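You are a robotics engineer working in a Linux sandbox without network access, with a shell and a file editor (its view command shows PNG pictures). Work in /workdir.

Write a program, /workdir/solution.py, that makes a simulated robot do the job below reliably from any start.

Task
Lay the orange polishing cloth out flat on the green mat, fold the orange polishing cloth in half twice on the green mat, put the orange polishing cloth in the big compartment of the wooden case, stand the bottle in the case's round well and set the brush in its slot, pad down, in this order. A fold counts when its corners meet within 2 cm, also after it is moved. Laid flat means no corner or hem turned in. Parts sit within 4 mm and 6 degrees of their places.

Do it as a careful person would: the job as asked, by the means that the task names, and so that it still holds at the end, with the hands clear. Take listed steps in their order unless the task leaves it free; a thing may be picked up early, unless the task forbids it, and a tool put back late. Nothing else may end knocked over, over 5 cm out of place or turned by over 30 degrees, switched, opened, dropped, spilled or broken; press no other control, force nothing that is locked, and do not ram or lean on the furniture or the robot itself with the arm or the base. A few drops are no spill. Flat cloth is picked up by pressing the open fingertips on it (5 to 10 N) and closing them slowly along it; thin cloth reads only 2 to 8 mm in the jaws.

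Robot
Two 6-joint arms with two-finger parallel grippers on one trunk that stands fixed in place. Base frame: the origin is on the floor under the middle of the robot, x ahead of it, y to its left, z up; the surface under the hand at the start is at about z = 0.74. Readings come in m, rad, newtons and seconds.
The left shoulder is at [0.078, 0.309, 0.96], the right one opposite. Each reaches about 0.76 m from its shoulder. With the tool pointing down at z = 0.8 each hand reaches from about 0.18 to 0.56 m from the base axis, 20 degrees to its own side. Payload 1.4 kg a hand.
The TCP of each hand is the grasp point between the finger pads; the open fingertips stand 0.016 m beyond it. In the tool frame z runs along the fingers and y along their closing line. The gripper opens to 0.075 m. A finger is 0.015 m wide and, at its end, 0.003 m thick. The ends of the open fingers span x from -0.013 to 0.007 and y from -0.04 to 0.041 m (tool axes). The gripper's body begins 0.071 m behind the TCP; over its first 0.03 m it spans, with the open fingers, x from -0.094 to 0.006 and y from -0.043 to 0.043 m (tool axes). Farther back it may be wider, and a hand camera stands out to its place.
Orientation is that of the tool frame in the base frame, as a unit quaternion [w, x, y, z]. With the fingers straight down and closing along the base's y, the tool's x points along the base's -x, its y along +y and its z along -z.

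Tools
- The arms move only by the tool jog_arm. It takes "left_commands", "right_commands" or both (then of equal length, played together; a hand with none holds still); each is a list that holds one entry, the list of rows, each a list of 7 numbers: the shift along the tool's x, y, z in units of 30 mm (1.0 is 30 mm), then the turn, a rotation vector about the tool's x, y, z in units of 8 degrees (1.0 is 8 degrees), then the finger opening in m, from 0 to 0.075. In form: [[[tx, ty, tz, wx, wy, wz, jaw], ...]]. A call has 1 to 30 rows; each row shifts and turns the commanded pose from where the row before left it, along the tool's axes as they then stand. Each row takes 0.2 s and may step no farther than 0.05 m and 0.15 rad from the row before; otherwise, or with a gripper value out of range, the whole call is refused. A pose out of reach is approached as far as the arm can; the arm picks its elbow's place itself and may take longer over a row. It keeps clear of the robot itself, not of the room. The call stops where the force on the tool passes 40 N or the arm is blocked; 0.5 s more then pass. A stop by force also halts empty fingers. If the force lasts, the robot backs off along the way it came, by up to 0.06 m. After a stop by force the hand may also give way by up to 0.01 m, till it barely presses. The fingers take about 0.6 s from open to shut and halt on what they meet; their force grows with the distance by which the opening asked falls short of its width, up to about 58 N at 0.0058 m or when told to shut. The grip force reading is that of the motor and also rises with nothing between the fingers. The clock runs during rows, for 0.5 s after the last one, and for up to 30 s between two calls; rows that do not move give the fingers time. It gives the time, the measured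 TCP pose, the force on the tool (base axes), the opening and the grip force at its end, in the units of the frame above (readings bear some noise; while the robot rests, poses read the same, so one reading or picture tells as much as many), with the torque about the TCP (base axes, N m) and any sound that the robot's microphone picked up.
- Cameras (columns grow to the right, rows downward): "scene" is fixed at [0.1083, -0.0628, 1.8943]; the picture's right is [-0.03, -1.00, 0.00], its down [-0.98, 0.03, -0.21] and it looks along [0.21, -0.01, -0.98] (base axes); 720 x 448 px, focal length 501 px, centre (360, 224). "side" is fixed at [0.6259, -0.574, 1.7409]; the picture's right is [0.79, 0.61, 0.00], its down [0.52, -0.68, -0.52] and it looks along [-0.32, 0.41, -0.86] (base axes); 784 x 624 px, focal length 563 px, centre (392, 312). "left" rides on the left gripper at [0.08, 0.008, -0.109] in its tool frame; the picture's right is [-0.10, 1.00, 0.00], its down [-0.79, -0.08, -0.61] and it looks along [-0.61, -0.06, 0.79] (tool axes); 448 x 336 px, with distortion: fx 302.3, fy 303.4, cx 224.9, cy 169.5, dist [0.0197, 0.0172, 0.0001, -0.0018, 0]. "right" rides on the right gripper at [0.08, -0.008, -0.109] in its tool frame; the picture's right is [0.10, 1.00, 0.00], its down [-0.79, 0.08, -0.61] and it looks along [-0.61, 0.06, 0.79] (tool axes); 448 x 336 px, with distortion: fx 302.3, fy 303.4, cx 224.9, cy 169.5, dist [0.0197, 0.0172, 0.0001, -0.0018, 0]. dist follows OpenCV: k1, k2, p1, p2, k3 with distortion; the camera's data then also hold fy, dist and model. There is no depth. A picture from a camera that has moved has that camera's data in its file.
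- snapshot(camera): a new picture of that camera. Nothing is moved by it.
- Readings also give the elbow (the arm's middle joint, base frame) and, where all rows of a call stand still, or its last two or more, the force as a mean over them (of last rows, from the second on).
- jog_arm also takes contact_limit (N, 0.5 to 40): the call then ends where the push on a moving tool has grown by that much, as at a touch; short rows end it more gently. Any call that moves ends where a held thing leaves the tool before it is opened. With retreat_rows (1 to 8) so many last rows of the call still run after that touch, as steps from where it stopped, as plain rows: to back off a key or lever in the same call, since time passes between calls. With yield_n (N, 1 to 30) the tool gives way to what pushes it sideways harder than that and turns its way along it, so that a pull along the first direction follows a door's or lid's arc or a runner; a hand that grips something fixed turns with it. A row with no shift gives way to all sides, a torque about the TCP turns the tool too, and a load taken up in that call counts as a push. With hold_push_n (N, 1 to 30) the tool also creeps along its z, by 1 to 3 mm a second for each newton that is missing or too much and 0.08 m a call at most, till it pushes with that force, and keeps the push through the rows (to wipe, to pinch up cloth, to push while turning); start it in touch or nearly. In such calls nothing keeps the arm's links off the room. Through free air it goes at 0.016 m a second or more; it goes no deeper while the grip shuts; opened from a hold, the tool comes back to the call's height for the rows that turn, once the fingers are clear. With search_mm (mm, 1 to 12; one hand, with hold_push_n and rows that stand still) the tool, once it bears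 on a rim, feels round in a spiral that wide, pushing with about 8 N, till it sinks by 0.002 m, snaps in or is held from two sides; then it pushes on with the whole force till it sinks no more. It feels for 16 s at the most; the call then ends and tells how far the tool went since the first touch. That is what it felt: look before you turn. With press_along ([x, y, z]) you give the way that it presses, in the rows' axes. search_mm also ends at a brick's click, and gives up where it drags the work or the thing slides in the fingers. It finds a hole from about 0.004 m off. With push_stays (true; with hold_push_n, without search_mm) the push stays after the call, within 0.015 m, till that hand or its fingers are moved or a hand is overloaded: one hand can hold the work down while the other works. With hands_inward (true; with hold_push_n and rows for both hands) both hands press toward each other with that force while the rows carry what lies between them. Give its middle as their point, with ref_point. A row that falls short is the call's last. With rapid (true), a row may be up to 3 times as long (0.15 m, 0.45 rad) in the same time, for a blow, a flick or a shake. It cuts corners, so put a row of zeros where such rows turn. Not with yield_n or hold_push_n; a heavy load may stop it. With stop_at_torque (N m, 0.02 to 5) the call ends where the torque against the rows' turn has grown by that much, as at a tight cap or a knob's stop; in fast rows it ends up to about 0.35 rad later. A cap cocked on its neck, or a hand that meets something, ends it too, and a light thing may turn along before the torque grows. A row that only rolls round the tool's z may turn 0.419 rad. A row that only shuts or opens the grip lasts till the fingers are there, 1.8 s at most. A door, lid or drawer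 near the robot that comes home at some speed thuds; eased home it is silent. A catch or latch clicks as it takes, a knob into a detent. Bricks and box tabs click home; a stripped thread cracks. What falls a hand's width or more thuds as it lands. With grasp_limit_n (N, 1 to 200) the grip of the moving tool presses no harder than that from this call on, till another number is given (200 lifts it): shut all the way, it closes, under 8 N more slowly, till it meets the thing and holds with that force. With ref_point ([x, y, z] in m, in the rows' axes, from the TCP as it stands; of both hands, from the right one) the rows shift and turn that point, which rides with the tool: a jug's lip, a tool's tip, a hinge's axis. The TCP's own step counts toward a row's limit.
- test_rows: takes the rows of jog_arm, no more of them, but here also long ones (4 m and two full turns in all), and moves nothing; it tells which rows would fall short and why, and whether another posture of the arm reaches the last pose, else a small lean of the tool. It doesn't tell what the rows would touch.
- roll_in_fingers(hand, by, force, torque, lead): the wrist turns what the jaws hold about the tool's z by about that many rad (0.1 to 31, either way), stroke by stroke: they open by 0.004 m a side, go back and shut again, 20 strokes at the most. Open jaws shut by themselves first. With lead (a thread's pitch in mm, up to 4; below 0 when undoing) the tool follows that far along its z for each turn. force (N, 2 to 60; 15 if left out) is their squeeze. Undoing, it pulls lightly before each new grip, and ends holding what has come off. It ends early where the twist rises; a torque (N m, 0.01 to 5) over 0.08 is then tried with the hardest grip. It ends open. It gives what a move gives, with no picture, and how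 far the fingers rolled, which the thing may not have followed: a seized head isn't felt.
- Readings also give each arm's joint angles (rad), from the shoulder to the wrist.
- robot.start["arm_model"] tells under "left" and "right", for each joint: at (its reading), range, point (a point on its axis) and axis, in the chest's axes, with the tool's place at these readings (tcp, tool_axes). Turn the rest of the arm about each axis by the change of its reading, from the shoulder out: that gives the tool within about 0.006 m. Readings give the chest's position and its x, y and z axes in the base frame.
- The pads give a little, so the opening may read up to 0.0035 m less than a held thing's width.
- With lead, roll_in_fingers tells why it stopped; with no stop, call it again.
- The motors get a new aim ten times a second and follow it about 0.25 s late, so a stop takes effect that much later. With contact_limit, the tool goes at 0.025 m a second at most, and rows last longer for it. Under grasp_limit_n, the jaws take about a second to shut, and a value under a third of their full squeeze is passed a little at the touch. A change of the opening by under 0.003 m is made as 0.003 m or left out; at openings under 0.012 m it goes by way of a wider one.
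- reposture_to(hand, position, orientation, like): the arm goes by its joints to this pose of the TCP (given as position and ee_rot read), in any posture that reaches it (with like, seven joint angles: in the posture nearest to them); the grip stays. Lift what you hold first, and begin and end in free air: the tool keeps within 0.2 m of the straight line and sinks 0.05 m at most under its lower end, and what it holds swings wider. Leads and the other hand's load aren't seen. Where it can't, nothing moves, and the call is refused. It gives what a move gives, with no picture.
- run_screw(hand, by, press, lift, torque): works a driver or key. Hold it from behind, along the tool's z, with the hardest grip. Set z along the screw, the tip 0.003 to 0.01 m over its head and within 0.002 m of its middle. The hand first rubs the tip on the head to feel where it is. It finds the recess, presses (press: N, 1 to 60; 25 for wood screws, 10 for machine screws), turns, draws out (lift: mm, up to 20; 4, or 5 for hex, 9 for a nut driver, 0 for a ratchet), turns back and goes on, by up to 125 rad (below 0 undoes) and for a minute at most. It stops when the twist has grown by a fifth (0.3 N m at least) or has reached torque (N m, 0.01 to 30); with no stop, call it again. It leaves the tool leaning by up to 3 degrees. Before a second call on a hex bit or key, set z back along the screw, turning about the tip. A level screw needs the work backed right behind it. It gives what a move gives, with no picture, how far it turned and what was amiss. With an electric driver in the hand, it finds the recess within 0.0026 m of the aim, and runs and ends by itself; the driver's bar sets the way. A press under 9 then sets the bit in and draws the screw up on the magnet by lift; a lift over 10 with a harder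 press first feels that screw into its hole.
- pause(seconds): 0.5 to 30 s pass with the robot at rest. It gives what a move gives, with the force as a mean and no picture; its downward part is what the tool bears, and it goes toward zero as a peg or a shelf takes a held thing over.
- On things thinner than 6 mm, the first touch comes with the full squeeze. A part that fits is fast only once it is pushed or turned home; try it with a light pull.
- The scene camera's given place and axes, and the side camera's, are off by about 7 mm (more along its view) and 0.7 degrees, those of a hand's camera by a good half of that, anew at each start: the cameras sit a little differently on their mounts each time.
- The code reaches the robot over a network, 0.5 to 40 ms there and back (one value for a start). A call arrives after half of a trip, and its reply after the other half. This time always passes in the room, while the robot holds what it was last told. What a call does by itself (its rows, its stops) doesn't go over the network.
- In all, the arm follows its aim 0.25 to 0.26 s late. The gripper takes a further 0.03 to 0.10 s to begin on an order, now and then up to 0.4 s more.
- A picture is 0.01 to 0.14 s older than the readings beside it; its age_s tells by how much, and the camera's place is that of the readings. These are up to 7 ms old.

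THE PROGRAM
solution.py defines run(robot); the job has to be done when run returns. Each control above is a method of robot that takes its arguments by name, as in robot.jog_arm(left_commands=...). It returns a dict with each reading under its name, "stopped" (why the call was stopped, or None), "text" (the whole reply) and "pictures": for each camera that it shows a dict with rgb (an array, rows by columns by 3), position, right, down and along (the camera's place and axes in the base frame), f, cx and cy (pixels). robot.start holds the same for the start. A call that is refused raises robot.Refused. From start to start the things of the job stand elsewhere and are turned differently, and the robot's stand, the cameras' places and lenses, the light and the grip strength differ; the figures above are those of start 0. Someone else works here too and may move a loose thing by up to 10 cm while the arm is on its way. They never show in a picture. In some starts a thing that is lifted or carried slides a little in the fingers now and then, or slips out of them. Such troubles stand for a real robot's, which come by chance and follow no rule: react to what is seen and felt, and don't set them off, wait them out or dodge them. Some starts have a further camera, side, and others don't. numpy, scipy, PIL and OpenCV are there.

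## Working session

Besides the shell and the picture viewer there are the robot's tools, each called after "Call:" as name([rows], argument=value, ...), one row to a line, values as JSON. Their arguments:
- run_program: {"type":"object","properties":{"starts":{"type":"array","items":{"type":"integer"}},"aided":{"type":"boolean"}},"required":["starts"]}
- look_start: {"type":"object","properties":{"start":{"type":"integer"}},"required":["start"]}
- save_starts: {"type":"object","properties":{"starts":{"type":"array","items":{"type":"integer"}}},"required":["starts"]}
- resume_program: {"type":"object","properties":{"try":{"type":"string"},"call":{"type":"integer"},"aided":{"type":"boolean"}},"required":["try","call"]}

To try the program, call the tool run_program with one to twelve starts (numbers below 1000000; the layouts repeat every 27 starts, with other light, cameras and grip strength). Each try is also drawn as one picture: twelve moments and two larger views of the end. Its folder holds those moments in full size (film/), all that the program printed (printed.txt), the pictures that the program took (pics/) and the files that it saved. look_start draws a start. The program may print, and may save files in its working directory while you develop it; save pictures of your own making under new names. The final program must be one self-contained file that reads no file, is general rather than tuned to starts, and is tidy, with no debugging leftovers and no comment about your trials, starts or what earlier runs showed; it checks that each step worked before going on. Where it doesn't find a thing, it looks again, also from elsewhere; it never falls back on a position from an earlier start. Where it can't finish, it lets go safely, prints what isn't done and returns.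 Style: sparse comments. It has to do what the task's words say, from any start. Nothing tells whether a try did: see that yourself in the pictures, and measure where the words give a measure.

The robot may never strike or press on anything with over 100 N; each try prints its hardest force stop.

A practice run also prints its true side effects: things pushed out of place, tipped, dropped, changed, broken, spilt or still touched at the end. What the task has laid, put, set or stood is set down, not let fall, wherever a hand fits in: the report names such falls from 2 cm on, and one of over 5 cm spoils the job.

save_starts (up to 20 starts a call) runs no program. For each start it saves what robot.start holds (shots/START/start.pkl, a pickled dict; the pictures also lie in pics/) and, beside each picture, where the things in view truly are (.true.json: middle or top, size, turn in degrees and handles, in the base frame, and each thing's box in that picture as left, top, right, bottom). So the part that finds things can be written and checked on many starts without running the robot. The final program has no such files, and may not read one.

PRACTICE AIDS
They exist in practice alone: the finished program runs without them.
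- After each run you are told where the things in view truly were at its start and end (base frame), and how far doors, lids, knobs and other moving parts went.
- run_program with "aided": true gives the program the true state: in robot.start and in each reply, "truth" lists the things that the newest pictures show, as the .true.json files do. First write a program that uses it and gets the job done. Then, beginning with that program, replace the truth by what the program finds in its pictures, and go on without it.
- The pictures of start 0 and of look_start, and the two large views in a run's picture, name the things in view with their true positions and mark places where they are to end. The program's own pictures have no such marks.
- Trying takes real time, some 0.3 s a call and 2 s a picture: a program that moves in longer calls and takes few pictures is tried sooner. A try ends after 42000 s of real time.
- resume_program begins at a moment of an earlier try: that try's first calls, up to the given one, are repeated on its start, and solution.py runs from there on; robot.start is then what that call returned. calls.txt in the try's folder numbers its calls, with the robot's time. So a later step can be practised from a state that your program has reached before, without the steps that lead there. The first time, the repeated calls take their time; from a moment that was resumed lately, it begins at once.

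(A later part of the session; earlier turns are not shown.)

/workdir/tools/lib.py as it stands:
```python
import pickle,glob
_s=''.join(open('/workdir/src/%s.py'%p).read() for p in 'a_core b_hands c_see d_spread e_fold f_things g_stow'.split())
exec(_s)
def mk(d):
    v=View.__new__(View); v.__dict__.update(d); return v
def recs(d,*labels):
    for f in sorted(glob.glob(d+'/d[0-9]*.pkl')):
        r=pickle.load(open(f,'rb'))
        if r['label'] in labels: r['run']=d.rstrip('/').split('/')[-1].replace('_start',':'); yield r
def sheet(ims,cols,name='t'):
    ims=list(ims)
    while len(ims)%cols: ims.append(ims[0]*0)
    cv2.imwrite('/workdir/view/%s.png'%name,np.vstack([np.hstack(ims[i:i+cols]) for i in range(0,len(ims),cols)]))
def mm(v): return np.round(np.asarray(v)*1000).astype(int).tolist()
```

Call:
run_program(starts=[54,55,56,57,59,60,62,63,64,66,75,80], aided=true)

```text
start 54: the program ran to its end; ended at 285 s after 185 calls; force stops 0; side effects: none; picture: runs/206_start54/film.png
truly, at the start (base frame, m): orange polishing cloth middle [0.447, -0.444, 0.756], its own corners [[0.411, -0.342, 0.741], [0.452, -0.416, 0.741], [0.53, -0.51, 0.741], [0.487, -0.414, 0.741]], 26% lying open; green mat top [0.475, -0.155, 0.74], turned -90.0 degrees; big compartment of the wooden case top [0.435, 0.198, 0.75], turned -90.0 degrees; cleaner bottle middle [0.5, 0.435, 0.789], turned -43.0 degrees; record brush middle [0.399, 0.332, 0.76], turned -81.0 degrees; cleaning job tray middle [0.435, 0.21, 0.747], turned -90.0 degrees; wooden case middle [0.435, 0.168, 0.758], turned -90.0 degrees
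truly, at the end (base frame, m): orange polishing cloth middle [0.629, -0.17, 0.742], its own corners [[0.482, -0.086, 0.741], [0.718, -0.022, 0.741], [0.777, -0.261, 0.741], [0.538, -0.318, 0.748]], 95% lying open; green mat top [0.475, -0.155, 0.74], turned -90.0 degrees; big compartment of the wooden case top [0.435, 0.198, 0.75], turned -90.0 degrees; cleaner bottle middle [0.5, 0.435, 0.789], turned -43.0 degrees; record brush middle [0.399, 0.332, 0.76], turned -81.0 degrees; cleaning job tray middle [0.435, 0.21, 0.747], turned -90.0 degrees; wooden case middle [0.435, 0.168, 0.758], turned -90.0 degrees
truly, parts that move: channel one fader slides from 0 (shut) to 70 (open) mm: 0 at the start, 0 to 0 on the way, 0 at the end; channel two fader slides from 0 (shut) to 70 (open) mm: 8 at the start, 8 to 8 on the way, 8 at the end; channel three fader slides from 0 (shut) to 70 (open) mm: 4 at the start, 4 to 4 on the way, 4 at the end; channel four fader slides from 0 (shut) to 70 (open) mm: 0 at the start, 0 to 0 on the way, 0 at the end; rack amplifier power switch turns from -13 (shut) to 13 (open) degrees: -13 at the start, -13 to -13 on the way, -13 at the end

start 55: the program ran to its end; ended at 268 s after 168 calls; force stops 1, the hardest at 98 N; side effects: none; picture: runs/206_start55/film.png
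truly, at the start (base frame, m): orange polishing cloth middle [0.497, -0.466, 0.757], its own corners [[0.425, -0.378, 0.741], [0.483, -0.442, 0.741], [0.597, -0.46, 0.741], [0.466, -0.53, 0.741]], 27% lying open; green mat top [0.525, -0.155, 0.74], turned -90.0 degrees; big compartment of the wooden case top [0.485, 0.198, 0.75], turned -90.0 degrees; cleaner bottle middle [0.554, 0.421, 0.789], turned 162.0 degrees; record brush middle [0.449, 0.332, 0.76], turned -81.0 degrees; cleaning job tray middle [0.485, 0.21, 0.747], turned -90.0 degrees; wooden case middle [0.485, 0.168, 0.758], turned -90.0 degrees
truly, at the end (base frame, m): orange polishing cloth middle [0.697, -0.396, 0.744], its own corners [[0.679, -0.225, 0.741], [0.608, -0.426, 0.743], [0.721, -0.56, 0.746], [0.591, -0.406, 0.741]], 48% lying open; green mat top [0.525, -0.155, 0.74], turned -90.0 degrees; big compartment of the wooden case top [0.485, 0.198, 0.75], turned -90.0 degrees; cleaner bottle middle [0.554, 0.421, 0.789], turned 162.0 degrees; record brush middle [0.449, 0.332, 0.76], turned -81.0 degrees; cleaning job tray middle [0.485, 0.21, 0.747], turned -90.0 degrees; wooden case middle [0.485, 0.168, 0.758], turned -90.0 degrees
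truly, parts that move: channel one fader slides from 0 (shut) to 70 (open) mm: 0 at the start, 0 to 0 on the way, 0 at the end; channel two fader slides from 0 (shut) to 70 (open) mm: 8 at the start, 8 to 8 on the way, 8 at the end; channel three fader slides from 0 (shut) to 70 (open) mm: 4 at the start, 4 to 4 on the way, 4 at the end; channel four fader slides from 0 (shut) to 70 (open) mm: 0 at the start, 0 to 0 on the way, 0 at the end; channel five fader slides from 0 (shut) to 70 (open) mm: 8 at the start, 8 to 8 on the way, 8 at the end

start 56: the program ran to its end; ended at 318 s after 187 calls; force stops 0; side effects: none; picture: runs/206_start56/film.png
truly, at the start (base frame, m): orange polishing cloth middle [0.508, -0.236, 0.757], its own corners [[0.471, -0.146, 0.741], [0.516, -0.216, 0.741], [0.597, -0.288, 0.741], [0.5, -0.174, 0.776]], 23% lying open; green mat top [0.525, -0.005, 0.74], turned -90.0 degrees; big compartment of the wooden case top [0.485, 0.348, 0.75], turned -90.0 degrees; cleaner bottle middle [0.54, 0.547, 0.789], turned 124.0 degrees; record brush middle [0.449, 0.482, 0.76], turned -81.0 degrees; cleaning job tray middle [0.485, 0.36, 0.747], turned -90.0 degrees; wooden case middle [0.485, 0.318, 0.758], turned -90.0 degrees
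truly, at the end (base frame, m): orange polishing cloth middle [0.614, 0.04, 0.742], its own corners [[0.597, -0.14, 0.741], [0.454, 0.055, 0.741], [0.63, 0.22, 0.741], [0.775, 0.018, 0.741]], 90% lying open; green mat top [0.525, -0.005, 0.74], turned -90.0 degrees; big compartment of the wooden case top [0.483, 0.353, 0.75], turned -89.0 degrees; cleaner bottle middle [0.54, 0.547, 0.789], turned 124.0 degrees; record brush middle [0.449, 0.482, 0.76], turned -81.0 degrees; cleaning job tray middle [0.485, 0.36, 0.747], turned -90.0 degrees; wooden case middle [0.484, 0.323, 0.758], turned -89.0 degrees; channel one fader middle [0.485, -0.647, 0.789], slid to 0.0 (shut 0.0, open 0.07); channel two fader middle [0.481, -0.678, 0.789], slid to 0.008 (shut 0.0, open 0.07); channel three fader middle [0.466, -0.704, 0.789], slid to 0.004 (shut 0.0, open 0.07); channel four fader middle [0.451, -0.731, 0.789], slid to 0.0 (shut 0.0, open 0.07); channel five fader middle [0.447, -0.762, 0.789], slid to 0.008 (shut 0.0, open 0.07); channel six fader middle [0.432, -0.788, 0.789], slid to 0.004 (shut 0.0, open 0.07)
truly, parts that move: channel one fader slides from 0 (shut) to 70 (open) mm: 0 at the start, 0 to 0 on the way, 0 at the end; channel two fader slides from 0 (shut) to 70 (open) mm: 8 at the start, 8 to 8 on the way, 8 at the end; channel three fader slides from 0 (shut) to 70 (open) mm: 4 at the start, 4 to 4 on the way, 4 at the end; channel four fader slides from 0 (shut) to 70 (open) mm: 0 at the start, 0 to 0 on the way, 0 at the end; channel five fader slides from 0 (shut) to 70 (open) mm: 8 at the start, 8 to 8 on the way, 8 at the end; channel six fader slides from 0 (shut) to 70 (open) mm: 4 at the start, 4 to 4 on the way, 4 at the end

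start 57: the program ran to its end; ended at 317 s after 179 calls; force stops 5, the hardest at 96 N; side effects: none; picture: runs/206_start57/film.png
truly, at the start (base frame, m): orange polishing cloth middle [0.541, -0.464, 0.759], its own corners [[0.508, -0.372, 0.741], [0.549, -0.44, 0.741], [0.622, -0.532, 0.741], [0.56, -0.426, 0.76]], 24% lying open; green mat top [0.525, -0.155, 0.74], turned -90.0 degrees; big compartment of the wooden case top [0.485, 0.198, 0.75], turned -90.0 degrees; cleaner bottle middle [0.576, 0.42, 0.789], turned 148.0 degrees; record brush middle [0.449, 0.332, 0.76], turned -81.0 degrees; cleaning job tray middle [0.485, 0.21, 0.747], turned -90.0 degrees; wooden case middle [0.485, 0.168, 0.758], turned -90.0 degrees
truly, at the end (base frame, m): orange polishing cloth middle [0.651, -0.358, 0.746], its own corners [[0.729, -0.512, 0.741], [0.524, -0.383, 0.741], [0.566, -0.245, 0.752], [0.666, -0.285, 0.741]], 54% lying open; green mat top [0.525, -0.155, 0.74], turned -90.0 degrees; big compartment of the wooden case top [0.485, 0.198, 0.75], turned -90.0 degrees; cleaner bottle middle [0.576, 0.42, 0.789], turned 148.0 degrees; record brush middle [0.449, 0.332, 0.76], turned -81.0 degrees; cleaning job tray middle [0.485, 0.21, 0.747], turned -90.0 degrees; wooden case middle [0.485, 0.168, 0.758], turned -90.0 degrees

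start 59: the program ran to its end; ended at 306 s after 180 calls; force stops 0; side effects: none; picture: runs/206_start59/film.png
truly, at the start (base frame, m): orange polishing cloth middle [0.467, -0.252, 0.757], its own corners [[0.46, -0.148, 0.741], [0.478, -0.227, 0.741], [0.526, -0.345, 0.741], [0.504, -0.221, 0.75]], 23% lying open; green mat top [0.475, 0.045, 0.74], turned -90.0 degrees; big compartment of the wooden case top [0.435, 0.398, 0.75], turned -90.0 degrees; cleaner bottle middle [0.495, 0.646, 0.789], turned -20.0 degrees; record brush middle [0.399, 0.532, 0.76], turned -81.0 degrees; cleaning job tray middle [0.435, 0.41, 0.747], turned -90.0 degrees; wooden case middle [0.435, 0.368, 0.758], turned -90.0 degrees
truly, at the end (base frame, m): orange polishing cloth middle [0.541, -0.003, 0.742], its own corners [[0.514, -0.183, 0.741], [0.391, 0.029, 0.741], [0.582, 0.176, 0.748], [0.555, -0.038, 0.75]], 80% lying open; green mat top [0.475, 0.045, 0.74], turned -90.0 degrees; big compartment of the wooden case top [0.435, 0.398, 0.75], turned -90.0 degrees; cleaner bottle middle [0.495, 0.646, 0.789], turned -20.0 degrees; record brush middle [0.399, 0.532, 0.76], turned -81.0 degrees; cleaning job tray middle [0.435, 0.41, 0.747], turned -90.0 degrees; wooden case middle [0.435, 0.368, 0.758], turned -90.0 degrees; channel one fader middle [0.435, -0.597, 0.789], slid to 0.0 (shut 0.0, open 0.07); channel two fader middle [0.431, -0.628, 0.789], slid to 0.008 (shut 0.0, open 0.07); channel three fader middle [0.416, -0.654, 0.789], slid to 0.004 (shut 0.0, open 0.07); channel four fader middle [0.401, -0.681, 0.789], slid to 0.0 (shut 0.0, open 0.07); channel five fader middle [0.397, -0.712, 0.789], slid to 0.008 (shut 0.0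, open 0.07); channel six fader middle [0.382, -0.738, 0.789], slid to 0.004 (shut 0.0, open 0.07); effect fader middle [0.367, -0.764, 0.789], slid to 0.0 (shut 0.0, open 0.07); group fader middle [0.355, -0.796, 0.789], slid to 0.0 (shut 0.0, open 0.07); mixer effect mute button middle [0.385, -0.79, 0.787], slid to -0.0 (shut 0.0, open 0.002)
truly, parts that move: channel one fader slides from 0 (shut) to 70 (open) mm: 0 at the start, 0 to 0 on the way, 0 at the end; channel two fader slides from 0 (shut) to 70 (open) mm: 8 at the start, 8 to 8 on the way, 8 at the end; channel three fader slides from 0 (shut) to 70 (open) mm: 4 at the start, 4 to 4 on the way, 4 at the end; channel four fader slides from 0 (shut) to 70 (open) mm: 0 at the start, 0 to 0 on the way, 0 at the end; channel six fader slides from 0 (shut) to 70 (open) mm: 4 at the start, 4 to 4 on the way, 4 at the end; effect fader slides from 0 (shut) to 70 (open) mm: 0 at the start, 0 to 0 on the way, 0 at the end; channel five fader slides from 0 (shut) to 70 (open) mm: 8 at the start, 8 to 8 on the way, 8 at the end; group fader slides from 0 (shut) to 70 (open) mm: 0 at the start, 0 to 0 on the way, 0 at the end

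start 60: the program ran to its end; ended at 315 s after 184 calls; force stops 0; side effects: none; picture: runs/206_start60/film.png
truly, at the start (base frame, m): orange polishing cloth middle [0.467, -0.399, 0.757], its own corners [[0.415, -0.306, 0.741], [0.476, -0.368, 0.741], [0.572, -0.44, 0.741], [0.403, -0.442, 0.741]], 30% lying open; green mat top [0.475, -0.105, 0.74], turned -90.0 degrees; big compartment of the wooden case top [0.435, 0.248, 0.75], turned -90.0 degrees; cleaner bottle middle [0.499, 0.487, 0.789], turned 25.0 degrees; record brush middle [0.399, 0.382, 0.76], turned -81.0 degrees; cleaning job tray middle [0.435, 0.26, 0.747], turned -90.0 degrees; wooden case middle [0.435, 0.218, 0.758], turned -90.0 degrees
truly, at the end (base frame, m): orange polishing cloth middle [0.458, -0.135, 0.743], its own corners [[0.439, 0.045, 0.743], [0.352, -0.148, 0.741], [0.456, -0.217, 0.741], [0.517, -0.13, 0.742]], 75% lying open; green mat top [0.475, -0.105, 0.74], turned -90.0 degrees; big compartment of the wooden case top [0.435, 0.248, 0.75], turned -90.0 degrees; cleaner bottle middle [0.499, 0.487, 0.789], turned 25.0 degrees; record brush middle [0.399, 0.382, 0.76], turned -81.0 degrees; cleaning job tray middle [0.435, 0.26, 0.747], turned -90.0 degrees; wooden case middle [0.435, 0.218, 0.758], turned -90.0 degrees; channel one fader middle [0.434, -0.747, 0.789], slid to 0.0 (shut 0.0, open 0.07); channel two fader middle [0.431, -0.778, 0.789], slid to 0.008 (shut 0.0, open 0.07)
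truly, parts that move: channel one fader slides from 0 (shut) to 70 (open) mm: 0 at the start, 0 to 0 on the way, 0 at the end; channel two fader slides from 0 (shut) to 70 (open) mm: 8 at the start, 8 to 8 on the way, 8 at the end

start 62: the program ran to its end; ended at 293 s after 182 calls; force stops 0; side effects: none; picture: runs/206_start62/film.png
truly, at the start (base frame, m): orange polishing cloth middle [0.462, -0.385, 0.754], its own corners [[0.44, -0.281, 0.741], [0.469, -0.356, 0.741], [0.56, -0.476, 0.741], [0.374, -0.395, 0.741]], 35% lying open; green mat top [0.425, -0.055, 0.74], turned -90.0 degrees; big compartment of the wooden case top [0.385, 0.298, 0.75], turned -90.0 degrees; cleaner bottle middle [0.453, 0.543, 0.789], turned -13.0 degrees; record brush middle [0.349, 0.432, 0.76], turned -81.0 degrees; cleaning job tray middle [0.385, 0.31, 0.747], turned -90.0 degrees; wooden case middle [0.385, 0.268, 0.758], turned -90.0 degrees
truly, at the end (base frame, m): orange polishing cloth middle [0.444, 0.026, 0.743], its own corners [[0.568, 0.159, 0.754], [0.372, 0.035, 0.741], [0.365, -0.133, 0.748], [0.353, 0.103, 0.741]], 65% lying open; green mat top [0.425, -0.055, 0.74], turned -90.0 degrees; big compartment of the wooden case top [0.391, 0.353, 0.75], turned -88.0 degrees; cleaner bottle middle [0.453, 0.543, 0.789], turned -13.0 degrees; record brush middle [0.351, 0.455, 0.76], turned -89.0 degrees; cleaning job tray middle [0.387, 0.322, 0.747], turned -89.0 degrees; wooden case middle [0.392, 0.323, 0.758], turned -88.0 degrees; channel one fader middle [0.384, -0.697, 0.789], slid to 0.0 (shut 0.0, open 0.07); channel two fader middle [0.381, -0.728, 0.789], slid to 0.008 (shut 0.0, open 0.07); channel three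 fader middle [0.366, -0.755, 0.789], slid to 0.004 (shut 0.0, open 0.07); channel four fader middle [0.351, -0.781, 0.789], slid to 0.0 (shut 0.0, open 0.07); channel five fader middle [0.347, -0.812, 0.789], slid to 0.008 (shut 0.0, open 0.07)
truly, parts that move: channel one fader slides from 0 (shut) to 70 (open) mm: 0 at the start, 0 to 0 on the way, 0 at the end; channel two fader slides from 0 (shut) to 70 (open) mm: 8 at the start, 8 to 8 on the way, 8 at the end; channel three fader slides from 0 (shut) to 70 (open) mm: 4 at the start, 4 to 4 on the way, 4 at the end; channel four fader slides from 0 (shut) to 70 (open) mm: 0 at the start, 0 to 0 on the way, 0 at the end; channel five fader slides from 0 (shut) to 70 (open) mm: 8 at the start, 8 to 8 on the way, 8 at the end; channel six fader slides from 0 (shut) to 70 (open) mm: 4 at the start, 4 to 4 on the way, 4 at the end; effect fader slides from 0 (shut) to 70 (open) mm: 0 at the start, 0 to 0 on the way, 0 at the end

start 63: the program ran to its end; ended at 311 s after 181 calls; force stops 0; side effects: none; picture: runs/206_start63/film.png
truly, at the start (base frame, m): orange polishing cloth middle [0.479, -0.374, 0.756], its own corners [[0.497, -0.263, 0.741], [0.505, -0.345, 0.741], [0.541, -0.465, 0.741], [0.406, -0.353, 0.741]], 30% lying open; green mat top [0.525, -0.105, 0.74], turned -90.0 degrees; big compartment of the wooden case top [0.485, 0.248, 0.75], turned -90.0 degrees; cleaner bottle middle [0.486, 0.496, 0.789], turned -94.0 degrees; record brush middle [0.449, 0.382, 0.76], turned -81.0 degrees; cleaning job tray middle [0.485, 0.26, 0.747], turned -90.0 degrees; wooden case middle [0.485, 0.218, 0.758], turned -90.0 degrees
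truly, at the end (base frame, m): orange polishing cloth middle [0.629, -0.04, 0.742], its own corners [[0.468, -0.02, 0.741], [0.653, 0.136, 0.741], [0.725, -0.002, 0.741], [0.616, -0.217, 0.741]], 83% lying open; green mat top [0.525, -0.105, 0.74], turned -90.0 degrees; big compartment of the wooden case top [0.484, 0.249, 0.75], turned -91.0 degrees; cleaner bottle middle [0.486, 0.496, 0.789], turned -94.0 degrees; record brush middle [0.449, 0.382, 0.76], turned -81.0 degrees; cleaning job tray middle [0.485, 0.26, 0.747], turned -90.0 degrees; wooden case middle [0.483, 0.219, 0.758], turned -91.0 degrees; channel one fader middle [0.484, -0.748, 0.789], slid to 0.0 (shut 0.0, open 0.07)
truly, parts that move: channel one fader slides from 0 (shut) to 70 (open) mm: 0 at the start, 0 to 0 on the way, 0 at the end; channel two fader slides from 0 (shut) to 70 (open) mm: 8 at the start, 8 to 8 on the way, 8 at the end; channel three fader slides from 0 (shut) to 70 (open) mm: 4 at the start, 4 to 4 on the way, 4 at the end

start 64: the program ran to its end; ended at 310 s after 179 calls; force stops 0; side effects: none; picture: runs/206_start64/film.png
truly, at the start (base frame, m): orange polishing cloth middle [0.471, -0.449, 0.757], its own corners [[0.434, -0.355, 0.741], [0.466, -0.429, 0.741], [0.555, -0.503, 0.741], [0.5, -0.4, 0.745]], 27% lying open; green mat top [0.475, -0.105, 0.74], turned -90.0 degrees; big compartment of the wooden case top [0.435, 0.248, 0.75], turned -90.0 degrees; cleaner bottle middle [0.495, 0.382, 0.794], turned -75.0 degrees; record brush middle [0.399, 0.382, 0.76], turned -81.0 degrees; cleaning job tray middle [0.435, 0.26, 0.747], turned -90.0 degrees; wooden case middle [0.435, 0.218, 0.758], turned -90.0 degrees
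truly, at the end (base frame, m): orange polishing cloth middle [0.533, -0.239, 0.746], its own corners [[0.448, -0.386, 0.741], [0.447, -0.134, 0.741], [0.531, -0.111, 0.756], [0.566, -0.304, 0.744]], 62% lying open; green mat top [0.475, -0.105, 0.74], turned -90.0 degrees; big compartment of the wooden case top [0.434, 0.248, 0.75], turned -90.0 degrees; cleaner bottle middle [0.495, 0.382, 0.794], turned -75.0 degrees; record brush middle [0.399, 0.382, 0.76], turned -81.0 degrees; cleaning job tray middle [0.435, 0.26, 0.747], turned -90.0 degrees; wooden case middle [0.434, 0.218, 0.758], turned -90.0 degrees; channel one fader middle [0.434, -0.747, 0.789], slid to 0.0 (shut 0.0, open 0.07); channel two fader middle [0.431, -0.778, 0.789], slid to 0.008 (shut 0.0, open 0.07)
truly, parts that move: channel one fader slides from 0 (shut) to 70 (open) mm: 0 at the start, 0 to 0 on the way, 0 at the end; channel two fader slides from 0 (shut) to 70 (open) mm: 8 at the start, 8 to 8 on the way, 8 at the end; channel three fader slides from 0 (shut) to 70 (open) mm: 4 at the start, 4 to 4 on the way, 4 at the end; channel four fader slides from 0 (shut) to 70 (open) mm: 0 at the start, 0 to 0 on the way, 0 at the end

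start 66: the program ran to its end; ended at 299 s after 180 calls; force stops 0; side effects: none; picture: runs/206_start66/film.png
truly, at the start (base frame, m): orange polishing cloth middle [0.416, -0.271, 0.757], its own corners [[0.419, -0.165, 0.741], [0.415, -0.247, 0.741], [0.467, -0.361, 0.741], [0.456, -0.253, 0.741]], 25% lying open; green mat top [0.475, -0.005, 0.74], turned -90.0 degrees; big compartment of the wooden case top [0.435, 0.348, 0.75], turned -90.0 degrees; cleaner bottle middle [0.472, 0.583, 0.789], turned -25.0 degrees; record brush middle [0.399, 0.482, 0.76], turned -81.0 degrees; cleaning job tray middle [0.435, 0.36, 0.747], turned -90.0 degrees; wooden case middle [0.435, 0.318, 0.758], turned -90.0 degrees
truly, at the end (base frame, m): orange polishing cloth middle [0.51, 0.03, 0.742], its own corners [[0.427, -0.105, 0.741], [0.448, -0.063, 0.741], [0.525, 0.179, 0.741], [0.44, 0.13, 0.741]], 60% lying open; green mat top [0.475, -0.005, 0.74], turned -90.0 degrees; big compartment of the wooden case top [0.435, 0.348, 0.75], turned -90.0 degrees; cleaner bottle middle [0.472, 0.583, 0.789], turned -25.0 degrees; record brush middle [0.399, 0.482, 0.76], turned -81.0 degrees; cleaning job tray middle [0.435, 0.36, 0.747], turned -90.0 degrees; wooden case middle [0.435, 0.318, 0.758], turned -90.0 degrees; channel one fader middle [0.435, -0.647, 0.789], slid to 0.0 (shut 0.0, open 0.07); channel two fader middle [0.431, -0.678, 0.789], slid to 0.008 (shut 0.0, open 0.07); channel three fader middle [0.416, -0.705, 0.789], slid to 0.004 (shut 0.0, open 0.07); channel four fader middle [0.401, -0.731, 0.789], slid to 0.0 (shut 0.0, open 0.07); channel five fader middle [0.397, -0.762, 0.789], slid to 0.008 (shut 0.0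, open 0.07); channel six fader middle [0.382, -0.788, 0.789], slid to 0.004 (shut 0.0, open 0.07)
truly, parts that move: channel one fader slides from 0 (shut) to 70 (open) mm: 0 at the start, 0 to 0 on the way, 0 at the end; channel two fader slides from 0 (shut) to 70 (open) mm: 8 at the start, 8 to 8 on the way, 8 at the end; channel three fader slides from 0 (shut) to 70 (open) mm: 4 at the start, 4 to 4 on the way, 4 at the end; channel four fader slides from 0 (shut) to 70 (open) mm: 0 at the start, 0 to 0 on the way, 0 at the end; channel five fader slides from 0 (shut) to 70 (open) mm: 8 at the start, 8 to 8 on the way, 8 at the end; channel six fader slides from 0 (shut) to 70 (open) mm: 4 at the start, 4 to 4 on the way, 4 at the end; effect fader slides from 0 (shut) to 70 (open) mm: 0 at the start, 0 to 0 on the way, 0 at the end

start 75: the program ran to its end; ended at 293 s after 179 calls; force stops 0; side effects: none; picture: runs/206_start75/film.png
truly, at the start (base frame, m): orange polishing cloth middle [0.498, -0.327, 0.757], its own corners [[0.483, -0.223, 0.741], [0.485, -0.309, 0.741], [0.556, -0.415, 0.741], [0.536, -0.292, 0.741]], 26% lying open; green mat top [0.575, -0.055, 0.74], turned -90.0 degrees; big compartment of the wooden case top [0.535, 0.298, 0.75], turned -90.0 degrees; cleaner bottle middle [0.585, 0.518, 0.789], turned -89.0 degrees; record brush middle [0.499, 0.432, 0.76], turned -81.0 degrees; cleaning job tray middle [0.535, 0.31, 0.747], turned -90.0 degrees
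truly, at the end (base frame, m): orange polishing cloth middle [0.58, -0.032, 0.743], its own corners [[0.669, 0.13, 0.748], [0.504, 0.012, 0.741], [0.518, -0.2, 0.742], [0.575, -0.1, 0.741]], 72% lying open; green mat top [0.575, -0.055, 0.74], turned -90.0 degrees; big compartment of the wooden case top [0.535, 0.298, 0.75], turned -90.0 degrees; cleaner bottle middle [0.585, 0.518, 0.789], turned -89.0 degrees; record brush middle [0.499, 0.432, 0.76], turned -81.0 degrees; cleaning job tray middle [0.535, 0.31, 0.747], turned -90.0 degrees; wooden case middle [0.535, 0.268, 0.758], turned -90.0 degrees; channel one fader middle [0.534, -0.698, 0.789], slid to 0.0 (shut 0.0, open 0.07)
truly, parts that move: channel one fader slides from 0 (shut) to 70 (open) mm: 0 at the start, 0 to 0 on the way, 0 at the end; channel two fader slides from 0 (shut) to 70 (open) mm: 8 at the start, 8 to 8 on the way, 8 at the end; channel three fader slides from 0 (shut) to 70 (open) mm: 4 at the start, 4 to 4 on the way, 4 at the end; channel four fader slides from 0 (shut) to 70 (open) mm: 0 at the start, 0 to 0 on the way, 0 at the end; channel five fader slides from 0 (shut) to 70 (open) mm: 8 at the start, 8 to 8 on the way, 8 at the end; channel six fader slides from 0 (shut) to 70 (open) mm: 4 at the start, 4 to 4 on the way, 4 at the end; effect fader slides from 0 (shut) to 70 (open) mm: 0 at the start, 0 to 0 on the way, 0 at the end; group fader slides from 0 (shut) to 70 (open) mm: 0 at the start, 0 to 0 on the way, 0 at the end

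start 80: the program ran to its end; ended at 318 s after 182 calls; force stops 2, the hardest at 122 N; side effects: none; picture: runs/206_start80/film.png
truly, at the start (base frame, m): orange polishing cloth middle [0.49, -0.536, 0.752], its own corners [[0.504, -0.432, 0.741], [0.511, -0.514, 0.741], [0.526, -0.588, 0.694], [0.519, -0.53, 0.752]], 20% lying open; green mat top [0.525, -0.155, 0.74], turned -90.0 degrees; big compartment of the wooden case top [0.485, 0.198, 0.75], turned -90.0 degrees; cleaner bottle middle [0.545, 0.332, 0.794], turned -75.0 degrees; record brush middle [0.449, 0.332, 0.76], turned -81.0 degrees; cleaning job tray middle [0.485, 0.21, 0.747], turned -90.0 degrees; wooden case middle [0.485, 0.168, 0.758], turned -90.0 degrees
truly, at the end (base frame, m): orange polishing cloth middle [0.571, -0.349, 0.743], its own corners [[0.633, -0.518, 0.741], [0.431, -0.371, 0.741], [0.55, -0.162, 0.741], [0.535, -0.39, 0.741]], 70% lying open; green mat top [0.525, -0.155, 0.74], turned -90.0 degrees; big compartment of the wooden case top [0.485, 0.198, 0.75], turned -90.0 degrees; cleaner bottle middle [0.545, 0.332, 0.794], turned -75.0 degrees; record brush middle [0.449, 0.332, 0.76], turned -81.0 degrees; cleaning job tray middle [0.485, 0.21, 0.747], turned -90.0 degrees; wooden case middle [0.485, 0.168, 0.758], turned -90.0 degrees
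truly, parts that move: channel one fader slides from 0 (shut) to 70 (open) mm: 0 at the start, 0 to 0 on the way, 0 at the end; channel two fader slides from 0 (shut) to 70 (open) mm: 8 at the start, 8 to 8 on the way, 8 at the end; channel three fader slides from 0 (shut) to 70 (open) mm: 4 at the start, 4 to 4 on the way, 4 at the end; channel four fader slides from 0 (shut) to 70 (open) mm: 0 at the start, 0 to 0 on the way, 0 at the end; channel five fader slides from 0 (shut) to 70 (open) mm: 8 at the start, 8 to 8 on the way, 8 at the end
```

```bash
cd /workdir; for d in runs/206_*; do echo -n "$d $(grep WIPE $d/log.txt) : "; grep -E "W[0-9]* area|setback" $d/log.txt | sed -E 's/.*area ([0-9.]+).*/\1/; s/.*setback.*/x/' | tr '\n' ' '; echo; done; grep -h -i "stop" runs/206_start{55,57,80}/log.txt | cut -c1-250 | head
```

```text
runs/206_start54 WIPE 2.5 : 0.33 0.37 0.38 0.50 0.86 0.90 0.65 x 0.67 0.90 0.98 x 0.98 x 0.98 x 0.98 
runs/206_start55 WIPE 1.0 : 0.39 0.40 0.48 0.48 0.47 0.45 0.46 x 0.46 0.48 x 0.48 x 0.48 x 0.48 x 0.48 
runs/206_start56 WIPE 2.5 : 0.29 0.53 0.60 0.73 0.76 0.85 0.87 0.92 0.89 0.89 0.94 0.87 0.91 
runs/206_start57 WIPE 2.5 : 0.42 0.45 0.59 0.62 0.61 0.64 0.55 x 0.55 0.53 x 0.53 x 0.52 x 0.53 x 0.53 
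runs/206_start59 WIPE 1.0 : 0.41 0.42 0.76 0.80 0.80 0.77 0.77 0.76 0.81 0.83 0.84 0.79 0.79 
runs/206_start60 WIPE 1.0 : 0.26 0.27 0.27 0.43 0.49 0.61 0.62 0.69 0.73 0.74 0.76 0.74 0.74 
runs/206_start62 WIPE 1.0 : 0.45 0.57 0.58 0.59 0.60 0.58 0.58 0.59 x 0.58 0.62 0.62 0.62 0.63 
runs/206_start63 WIPE 2.5 : 0.48 0.55 0.60 0.71 0.73 0.72 0.72 0.74 0.77 0.79 0.80 0.85 0.83 
runs/206_start64 WIPE 1.0 : 0.36 0.39 0.67 0.74 0.76 0.74 0.74 0.78 0.76 0.78 0.80 0.75 0.62 
runs/206_start66 WIPE 2.5 : 0.44 0.50 0.52 0.53 0.53 0.55 0.55 0.54 0.57 0.57 0.57 0.59 0.60 
runs/206_start75 WIPE 2.5 : 0.64 0.65 0.68 0.69 0.70 0.66 0.67 0.69 0.72 0.72 0.74 0.68 0.71 
runs/206_start80 WIPE 2.5 : 0.26 0.48 0.56 0.59 0.58 0.60 0.59 x 0.57 0.64 x 0.68 x 0.68 x 0.68 0.68 
   ! stopped 131 row 22 (left hand): the force on the tool passed its limit at 98 N (the reading ['wipe', 'swing', 'send'] [3.5, -2.9, -1.4] [2.4, -1.4, 0.3] [0.6388, -0.1158, 0.7558] [0.5947, -0.4299, 0.8722]
   ! stopped 132 row 24 (left hand): the force on the tool passed its limit at 40 N (the reading ['wipe', 'swing', 'send'] [-1.7, 0.8, 0.7] [0.3, -0.6, -0.1] [0.6134, -0.1862, 0.7605] [0.6276, -0.4368, 0.8529]
   ! stopped 148 row 22 (left hand): the force on the tool passed its limit at 46 N (the reading ['wipe', 'swing', 'send'] [5.2, -3.9, -1.3] [-5.1, 1.6, -1.3] [0.6182, -0.1514, 0.7621] [0.5377, -0.4585, 0.8702]
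   ! stopped 156 row 24 (left hand): the force on the tool passed its limit at 90 N (the reading ['wipe', 'swing', 'send'] [3.0, -2.3, -1.0] [-0.1, 0.3, -0.8] [0.6422, -0.1626, 0.7612] [0.6532, -0.4116, 0.8439]
   ! stopped 164 row 23 (left hand): the force on the tool passed its limit at 40 N (the reading ['wipe', 'swing', 'send'] [2.7, -2.3, -1.6] [5.6, -3.2, 0.1] [0.621, -0.1639, 0.7675] [0.6008, -0.4978, 0.862]
   ! stopped 172 row 21 (left hand): the force on the tool passed its limit at 96 N (the reading ['wipe', 'swing', 'send'] [0.1, -1.0, -0.1] [1.6, 0.7, -0.7] [0.6708, -0.0751, 0.7657] [0.5973, -0.3884, 0.8727]
   ! stopped 132 row 24 (left hand): the force on the tool passed its limit at 77 N (the reading ['wipe', 'swing', 'send'] [3.3, -4.4, -1.0] [-5.0, 2.9, -0.2] [0.581, -0.2363, 0.7653] [0.5984, -0.4285, 0.848]
   ! stopped 167 row 22 (left hand): the force on the tool passed its limit at 122 N (the readin ['wipe', 'swing', 'send'] [4.6, -3.1, -1.0] [3.9, -2.3, -0.1] [0.5911, -0.1853, 0.7622] [0.5247, -0.5046, 0.8743]
```

```bash
cd /workdir && cat tools/fp.py; S=0.3 python3 tools/fp.py survey 14 130 206_start54 206_start56 206_start59 206_start60 206_start62 206_start63 206_start64 206_start66 206_start75
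```

```text
import sys; sys.path.insert(0,'/workdir/tools')
from lib import *
import os
# fp.py labels cols W run:lo:hi ... : hand pictures and plan views with the true corners
labs,cols,W=sys.argv[1].split(','),int(sys.argv[2]),int(sys.argv[3]); Hh=W*3//4; ims=[]
C=[(255,0,0),(255,255,255),(0,0,0),(255,0,255)]
for a in sys.argv[4:]:
    d,*rg=a.split(':'); lo,hi=map(int,rg) if rg else (0,9999)
    for dd in sorted(glob.glob('/workdir/runs/%s'%d)):
      for r in recs(dd,*labs):
        if not lo<=r['n']<=hi: continue
        vs=[mk(v) for v in r['views']]
        if vs[0].rgb.shape[0]==336:
            im=cv2.resize(vs[0].rgb,(W,Hh),interpolation=cv2.INTER_AREA if W<448 else cv2.INTER_CUBIC); P=vs[0].project(r['own'])*W/448
        else:
            c=np.array(r['truth']['orange polishing cloth']['centre']); v=min(vs,key=lambda v:norm(c-v.pos)/v.K[0,0])
            k=W/(float(os.environ.get('S',0.3))*v.K[0,0]/norm(c-v.pos)); u=v.project(c[None])[0]
            M=np.array([[k,0,W/2-k*u[0]],[0,k,Hh/2-k*u[1]]]); im=cv2.warpAffine(v.rgb,M,(W,Hh),flags=cv2.INTER_CUBIC); P=v.project(r['own'])@M[:,:2].T+M[:,2]
        im=im[...,::-1].copy()
        for p,c in zip(P,C): cv2.circle(im,tuple(int(x) for x in np.clip(p,-999,999)),2,c,-1)
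        cv2.putText(im,'%s %d'%(r['run'],r['n']),(3,12),0,0.4,(255,255,255),1); ims.append(im)
      while len(ims)%int(os.environ.get('G',cols)): ims.append(ims[0]*0)
sheet(ims,cols)
```

View /workdir/view/t.png

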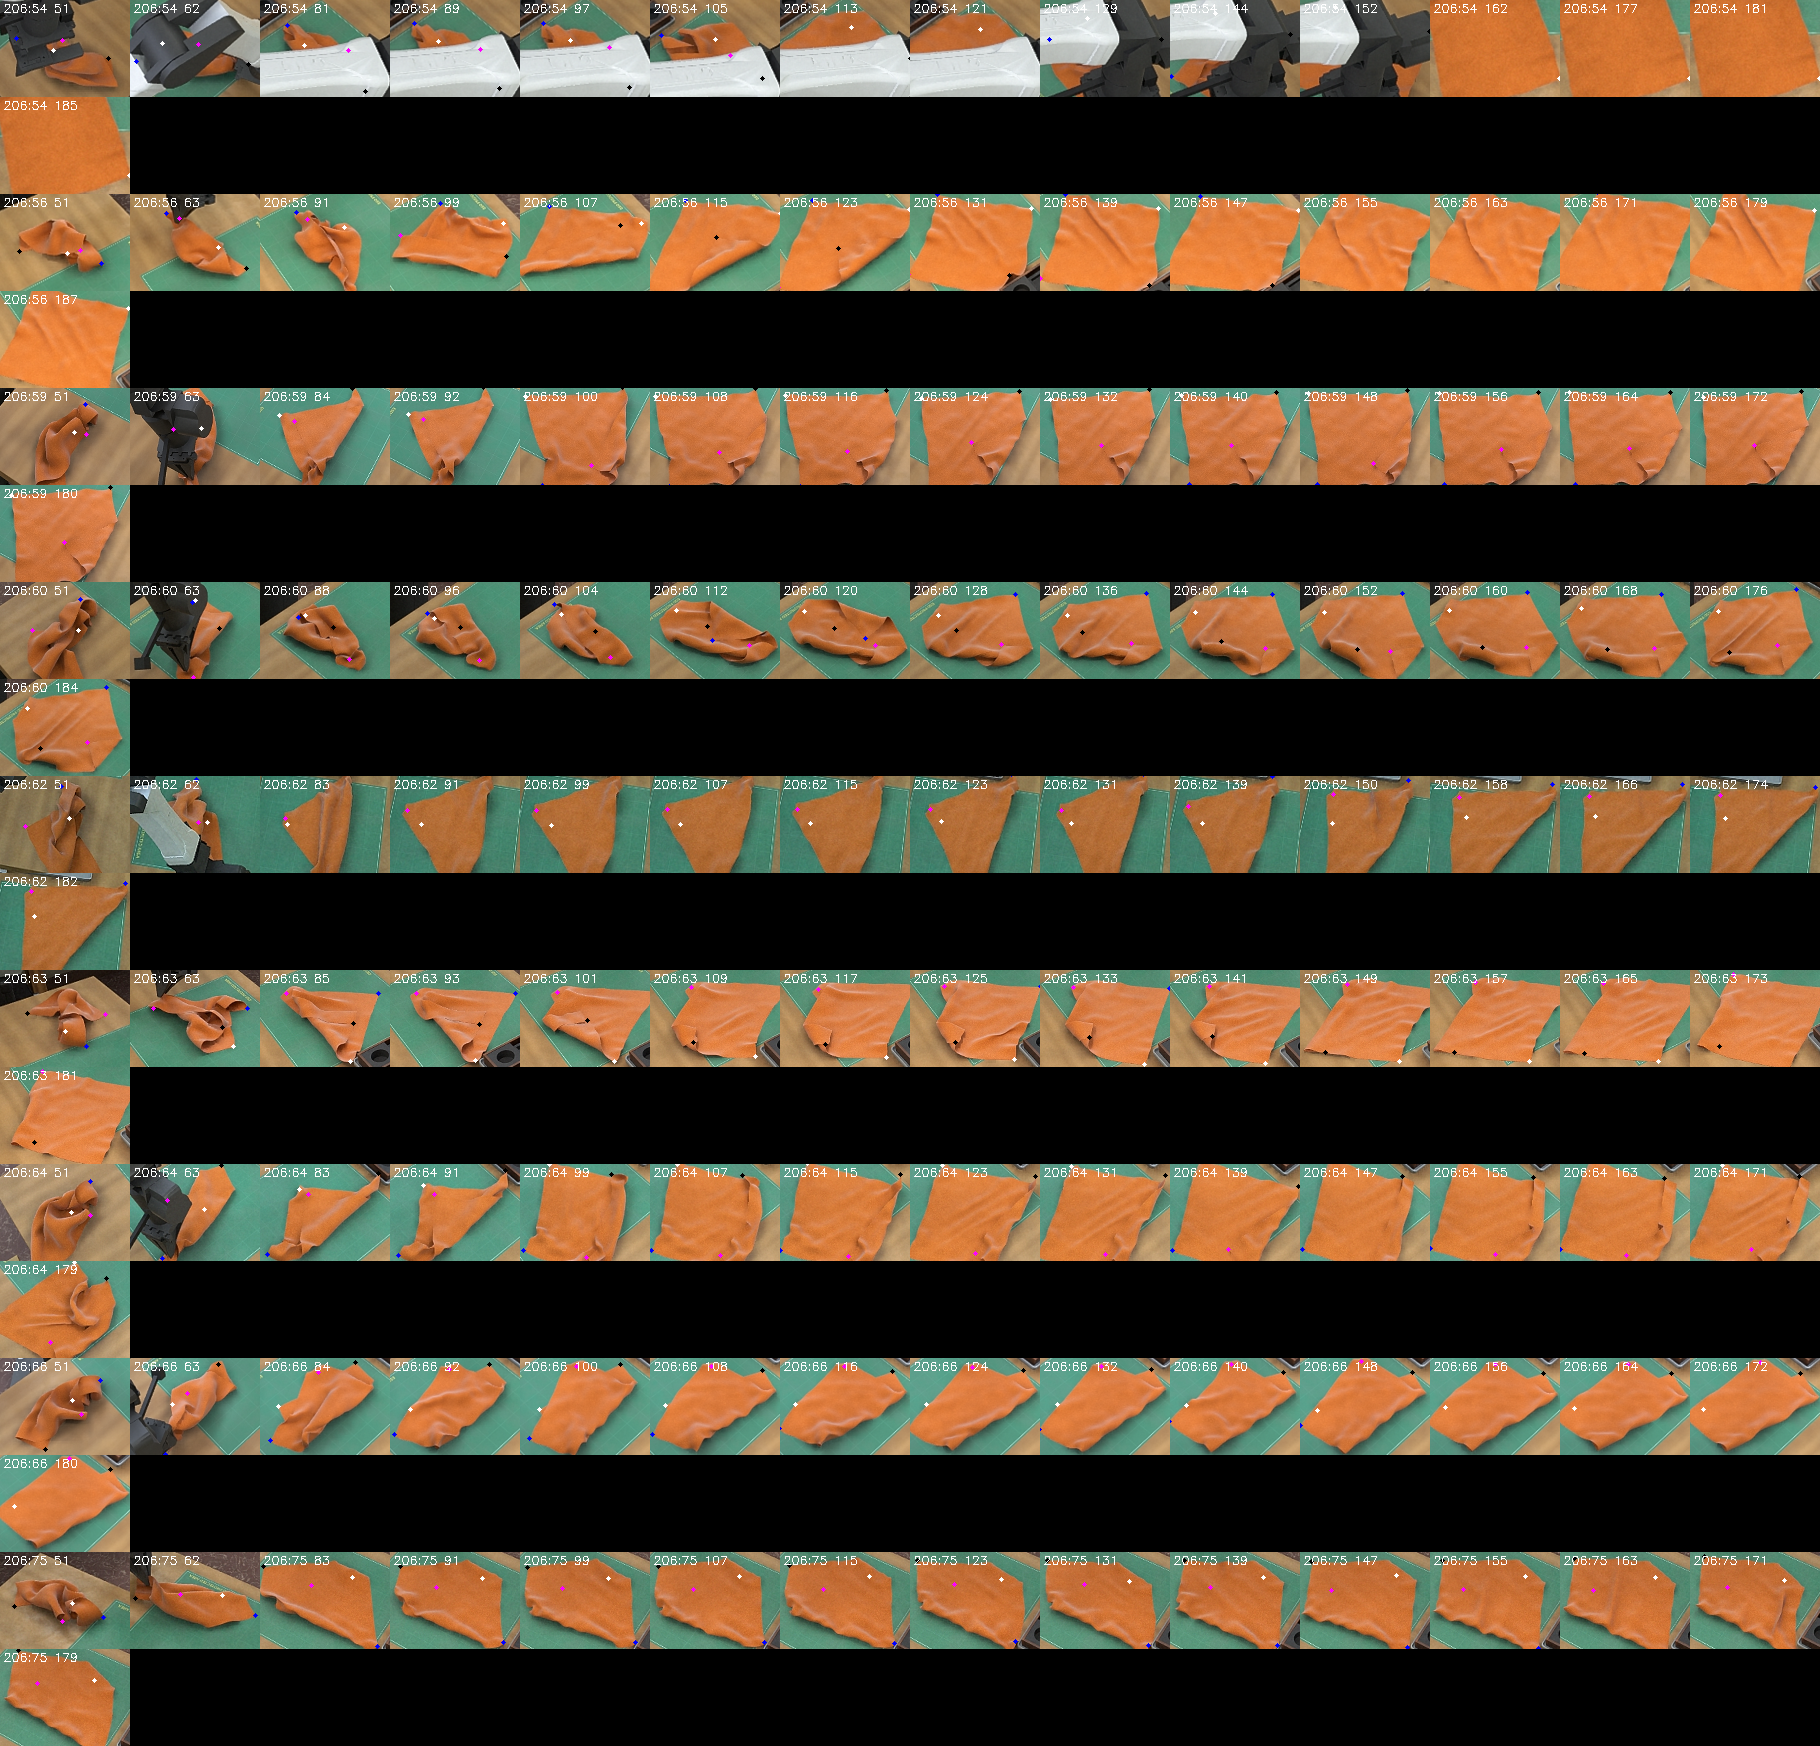

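```bash
cd /workdir && cp -r src src_bak_206 && cat src/dev.py | head -80 && cat src/exp92.py && cat src/h_run.py && cat tools/rounds.py
```

```text
# ---- DEV
import pickle, base64, time as _time
np.set_printoptions(precision=3, suppress=True, linewidth=170)
import builtins
def print(*a, **k):
    with open('log.txt', 'a') as f: builtins.print(*a, file=f, **k)
LIMIT = 600
class Spy:
    def __init__(s, robot):
        s.r = robot; s.start = robot.start; s.Refused = robot.Refused; s.truth = {}; s.n = 0; s.t = 0
        s.note(robot.start)
    def note(s, r):
        for x in r.get('truth', []): s.truth[x['name']] = x
        s.t = r.get('time', s.t)
    def __getattr__(s, k):
        def f(**kw):
            if s.t > LIMIT: raise Failed('dev limit')
            r = getattr(s.r, k)(**kw); s.n += 1; s.note(r)
            if k == 'jog_arm':
                for l in r['text'].split('\n'):
                    if 'out of reach' in l: print('   !', s.n, l[:170])
                if r['stopped'] and 'contact_limit' not in kw: print('   ! stopped', s.n, r['stopped'][11:90], [f.name for f in __import__('traceback').extract_stack()][-5:-2], r['left_wrist_force'], r['right_wrist_force'], r['left_position'], r['right_position'])
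            return r
        return f
def tru(rig, P):
    P = np.array(P, float); m = np.array(rig.robot.truth['green mat']['top'])
    P[..., :2] = (P[..., :2] - m[:2]) @ rig.mat.R[:2, :2].T + rig.mat.centre
    return P
def own(rig): return tru(rig, rig.robot.truth['orange polishing cloth']['own_corners'])
def mm(v): return np.round(np.asarray(v) * 1000).astype(int).tolist()
_states = {}
def checkpoint(rig, **extra):
    _states[rig.robot.n] = dict(mat=(rig.mat.centre, rig.mat.yaw), fixed=rig.fixed, wood=rig.wood, obstacles=rig.obstacles, case=rig.case and (rig.case.p, rig.case.R), extra=extra, truth=dict(rig.robot.truth),
        arms=[(a.error, a.command, a.jaw, a.holding, a.body) for a in rig.arms])
    pickle.dump(_states, open('state.pkl', 'wb'))
def say(rig, what, look=False, **extra):
    if look: keep(rig, what, rig.overview()[::-1])
    checkpoint(rig, **extra)
    t = rig.robot.truth.get('orange polishing cloth')
    if t is None or what in ('over', 'stowed', 'cal'): print('[%d %.0fs] %s' % (rig.robot.n, rig.robot.t, what)); return
    print('[%d %.0fs] %s open %.2f top %d' % (rig.robot.n, rig.robot.t, what, t['lies_open'], 1000 * (t['top_z'] - TABLE)),
          str(mm(own(rig) - at(rig.mat.centre))).replace(' ', ''), 'w', mm([a.width * 10 for a in rig.arms]))
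    if t['top_z'] < 0.7: raise Failed('fell')
def begin(robot):
    rig = Rig(Spy(robot))
    if RESUME:
        now = np.r_[rig.left.reading[0], rig.right.reading[0]]
        def off(z):
            a, b = z[1]['truth'].get('orange polishing cloth'), rig.robot.truth.get('orange polishing cloth')
            return norm(np.r_[z[1]['arms'][0][1][0], z[1]['arms'][1][1][0]] - now) + (norm(np.array(a['own_corners']) - b['own_corners']) if b else 0)
        n, s = min(pickle.loads(base64.b64decode(RESUME)), key=off)
        if 'orange polishing cloth' not in rig.robot.truth:
            rig.robot.snapshot(camera='scene'); n, s = min(pickle.loads(base64.b64decode(RESUME)), key=off); n += 1
        rig.mat = Mat(*s['mat']); rig.fixed = s['fixed']; rig.robot.n = n
        rig.robot.truth = {**s['truth'], **rig.robot.truth}
        for a, z in zip(rig.arms, s['arms']): a.error, a.command, a.jaw, a.holding, a.body = z
        for a in rig.arms: a.error = np.r_[a.error, 0, 0, 0][:20]; a.holding *= not (a.holding < 0.001 and a.width > 0.015)
        rig.wood, rig.obstacles = s['wood'], s['obstacles']
        rig.extra = s['extra']; rig.edge = -0.185
        if s.get('case'): rig.case = Case(*s['case'])
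        if not any(a.holding for a in rig.arms) and all(tip(a)[2] > 0.15 for a in rig.arms):
            for a in rig.arms: a.astray = True; a.command = a.nominal(rig.home(a))
            rig.park()
    else:
        rig.calibrate(); say(rig, 'cal')
    return rig
real_run = run
def spreadof(rig):
    c = own(rig); return '%d/%d' % (mm(np.linalg.norm(c[:, None, :2] - c[:, :2], axis=2).max()), mm(np.linalg.norm(c[:, None] - c, axis=2).max()))
def run(robot):
    try: main(robot)
    except Exception:
        import traceback; print('EXC', traceback.format_exc().strip().split('\n')[-1], [(f.name, f.lineno) for f in traceback.extract_tb(__import__('sys').exc_info()[2])][1:-2])
_data = []; _moved = []
def keep(rig, label, views, **extra):
    t = rig.robot.truth.get('orange polishing cloth')
    _data.append(dict(label=label, n=rig.robot.n, views=[dict(v.__dict__) for v in views], mat=(rig.mat.centre, rig.mat.yaw), own=own(rig) if t else None,
                      truth=dict(rig.robot.truth), tips=[tip(a) if a.holding else None for a in rig.arms], **extra))
def main(robot):
    global LIMIT
    LIMIT = 850
    rig = begin(robot); locate_case(rig)
    try:
      for attempt in range(20):
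        try:
            shape = spread(rig, attempt > 0); say(rig, 'flat')
            LIMIT += 200
            try:
                fold_and_pack(rig, shape); say(rig, 'PACKED True %s' % spreadof(rig))
            finally: LIMIT -= 200
        except Setback as s: print('  again', s)
        if rig.robot.t > LIMIT - 130: break
        if not any(arm.holding for arm in rig.arms): fetch(rig)
    except Failed as f: print('FAILED', f)
    LIMIT = rig.robot.t + 260
    put_down(rig)
    stow(rig, Bottle); stow(rig, Brush)
    print('END', is_stowed(rig, Bottle)); rig.park()


# ---------------------------------------------------------------- the job

def job(rig):
    """Yields what is still to be done, before each step."""
    yield "the cloth, the bottle and the brush"
    rig.calibrate()
    locate_case(rig)
    say(rig, 'cal')  # DEV
    put_cloth_away(rig)
    yield "the bottle and the brush"
    stow(rig, Bottle)
    yield "the brush"
    stow(rig, Brush)
    yield "the bottle"
    if not is_stowed(rig, Bottle):
        stow(rig, Bottle)
    yield "the cloth"
    must(is_packed(rig), "it no longer lies folded in the case")


def run(robot):
    rig, left_over = Rig(robot), None
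    try:
        for left_over in job(rig):
            pass
        print("The cloth, the bottle and the brush are in the case.")
    except (Failed, robot.Refused) as trouble:
        print("Not put away: %s (%s)." % (left_over, trouble))
    for finish in (put_down, put_down):
        with suppress(Failed, robot.Refused):
            return finish(rig)
import sys,glob,re
for pat in sys.argv[1:]:
  for d in sorted(glob.glob('/workdir/runs/'+pat),key=lambda s:(s.split('_')[0],int(s.split('start')[1]))):
    out=[]
    for l in open(d+'/log.txt'):
        l=l.strip(); m=re.match(r'\[(\d+)(?: (\d+)s)?\] +(.*)',l); n,t,b=m.groups() if m else (None,None,l)
        p=b.split()
        if b.startswith('take '):
            z=re.search(r'(c\d) miss (\d+).* w (\d+)',b); out.append('%s:%s~%s/w%s'%(p[1][0].upper(),*z.groups()))
        elif b.startswith('gauge'): out.append({'lifted':'<','hung':'=','shaken':'~'}[p[1]]+p[2])
        elif b.startswith('trail'): out.append('t%s@%s'%(p[3][2:4],n))
        elif b.startswith('folded'): out.append('fo@%s'%n)
        elif b.startswith('hang ') and ' of ' in b: out.append('h%s'%p[1][2:4])
        elif b.startswith('lying'): out.append('ly%s'%p[1])
        elif b.startswith('free '): out.append('a%s@%s\n    '%(p[2].replace('0.','.'),n))
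        elif b.startswith('relay'): out.append('FLIP' if p[1]=='1' else 'rl')
        elif b.startswith('stretch'): out.append('m'+p[2])
        elif b.startswith('no tool'): out.append('notool%s%s'%(p[2][0].upper(),''.join(p[3:])))
        elif b.startswith('not there'): out.append('nothere')
        elif b.startswith('flat') or b.startswith('pinched'): out.append('FLAT@%s,%ss'%(n,t)); break
        elif b.startswith('Trying'):
            if out[-1][0]!='{': out.append('{'+b.split(': ')[1]+'}')
    print(d.split('/')[-1],'\n    ',' '.join(out))
```

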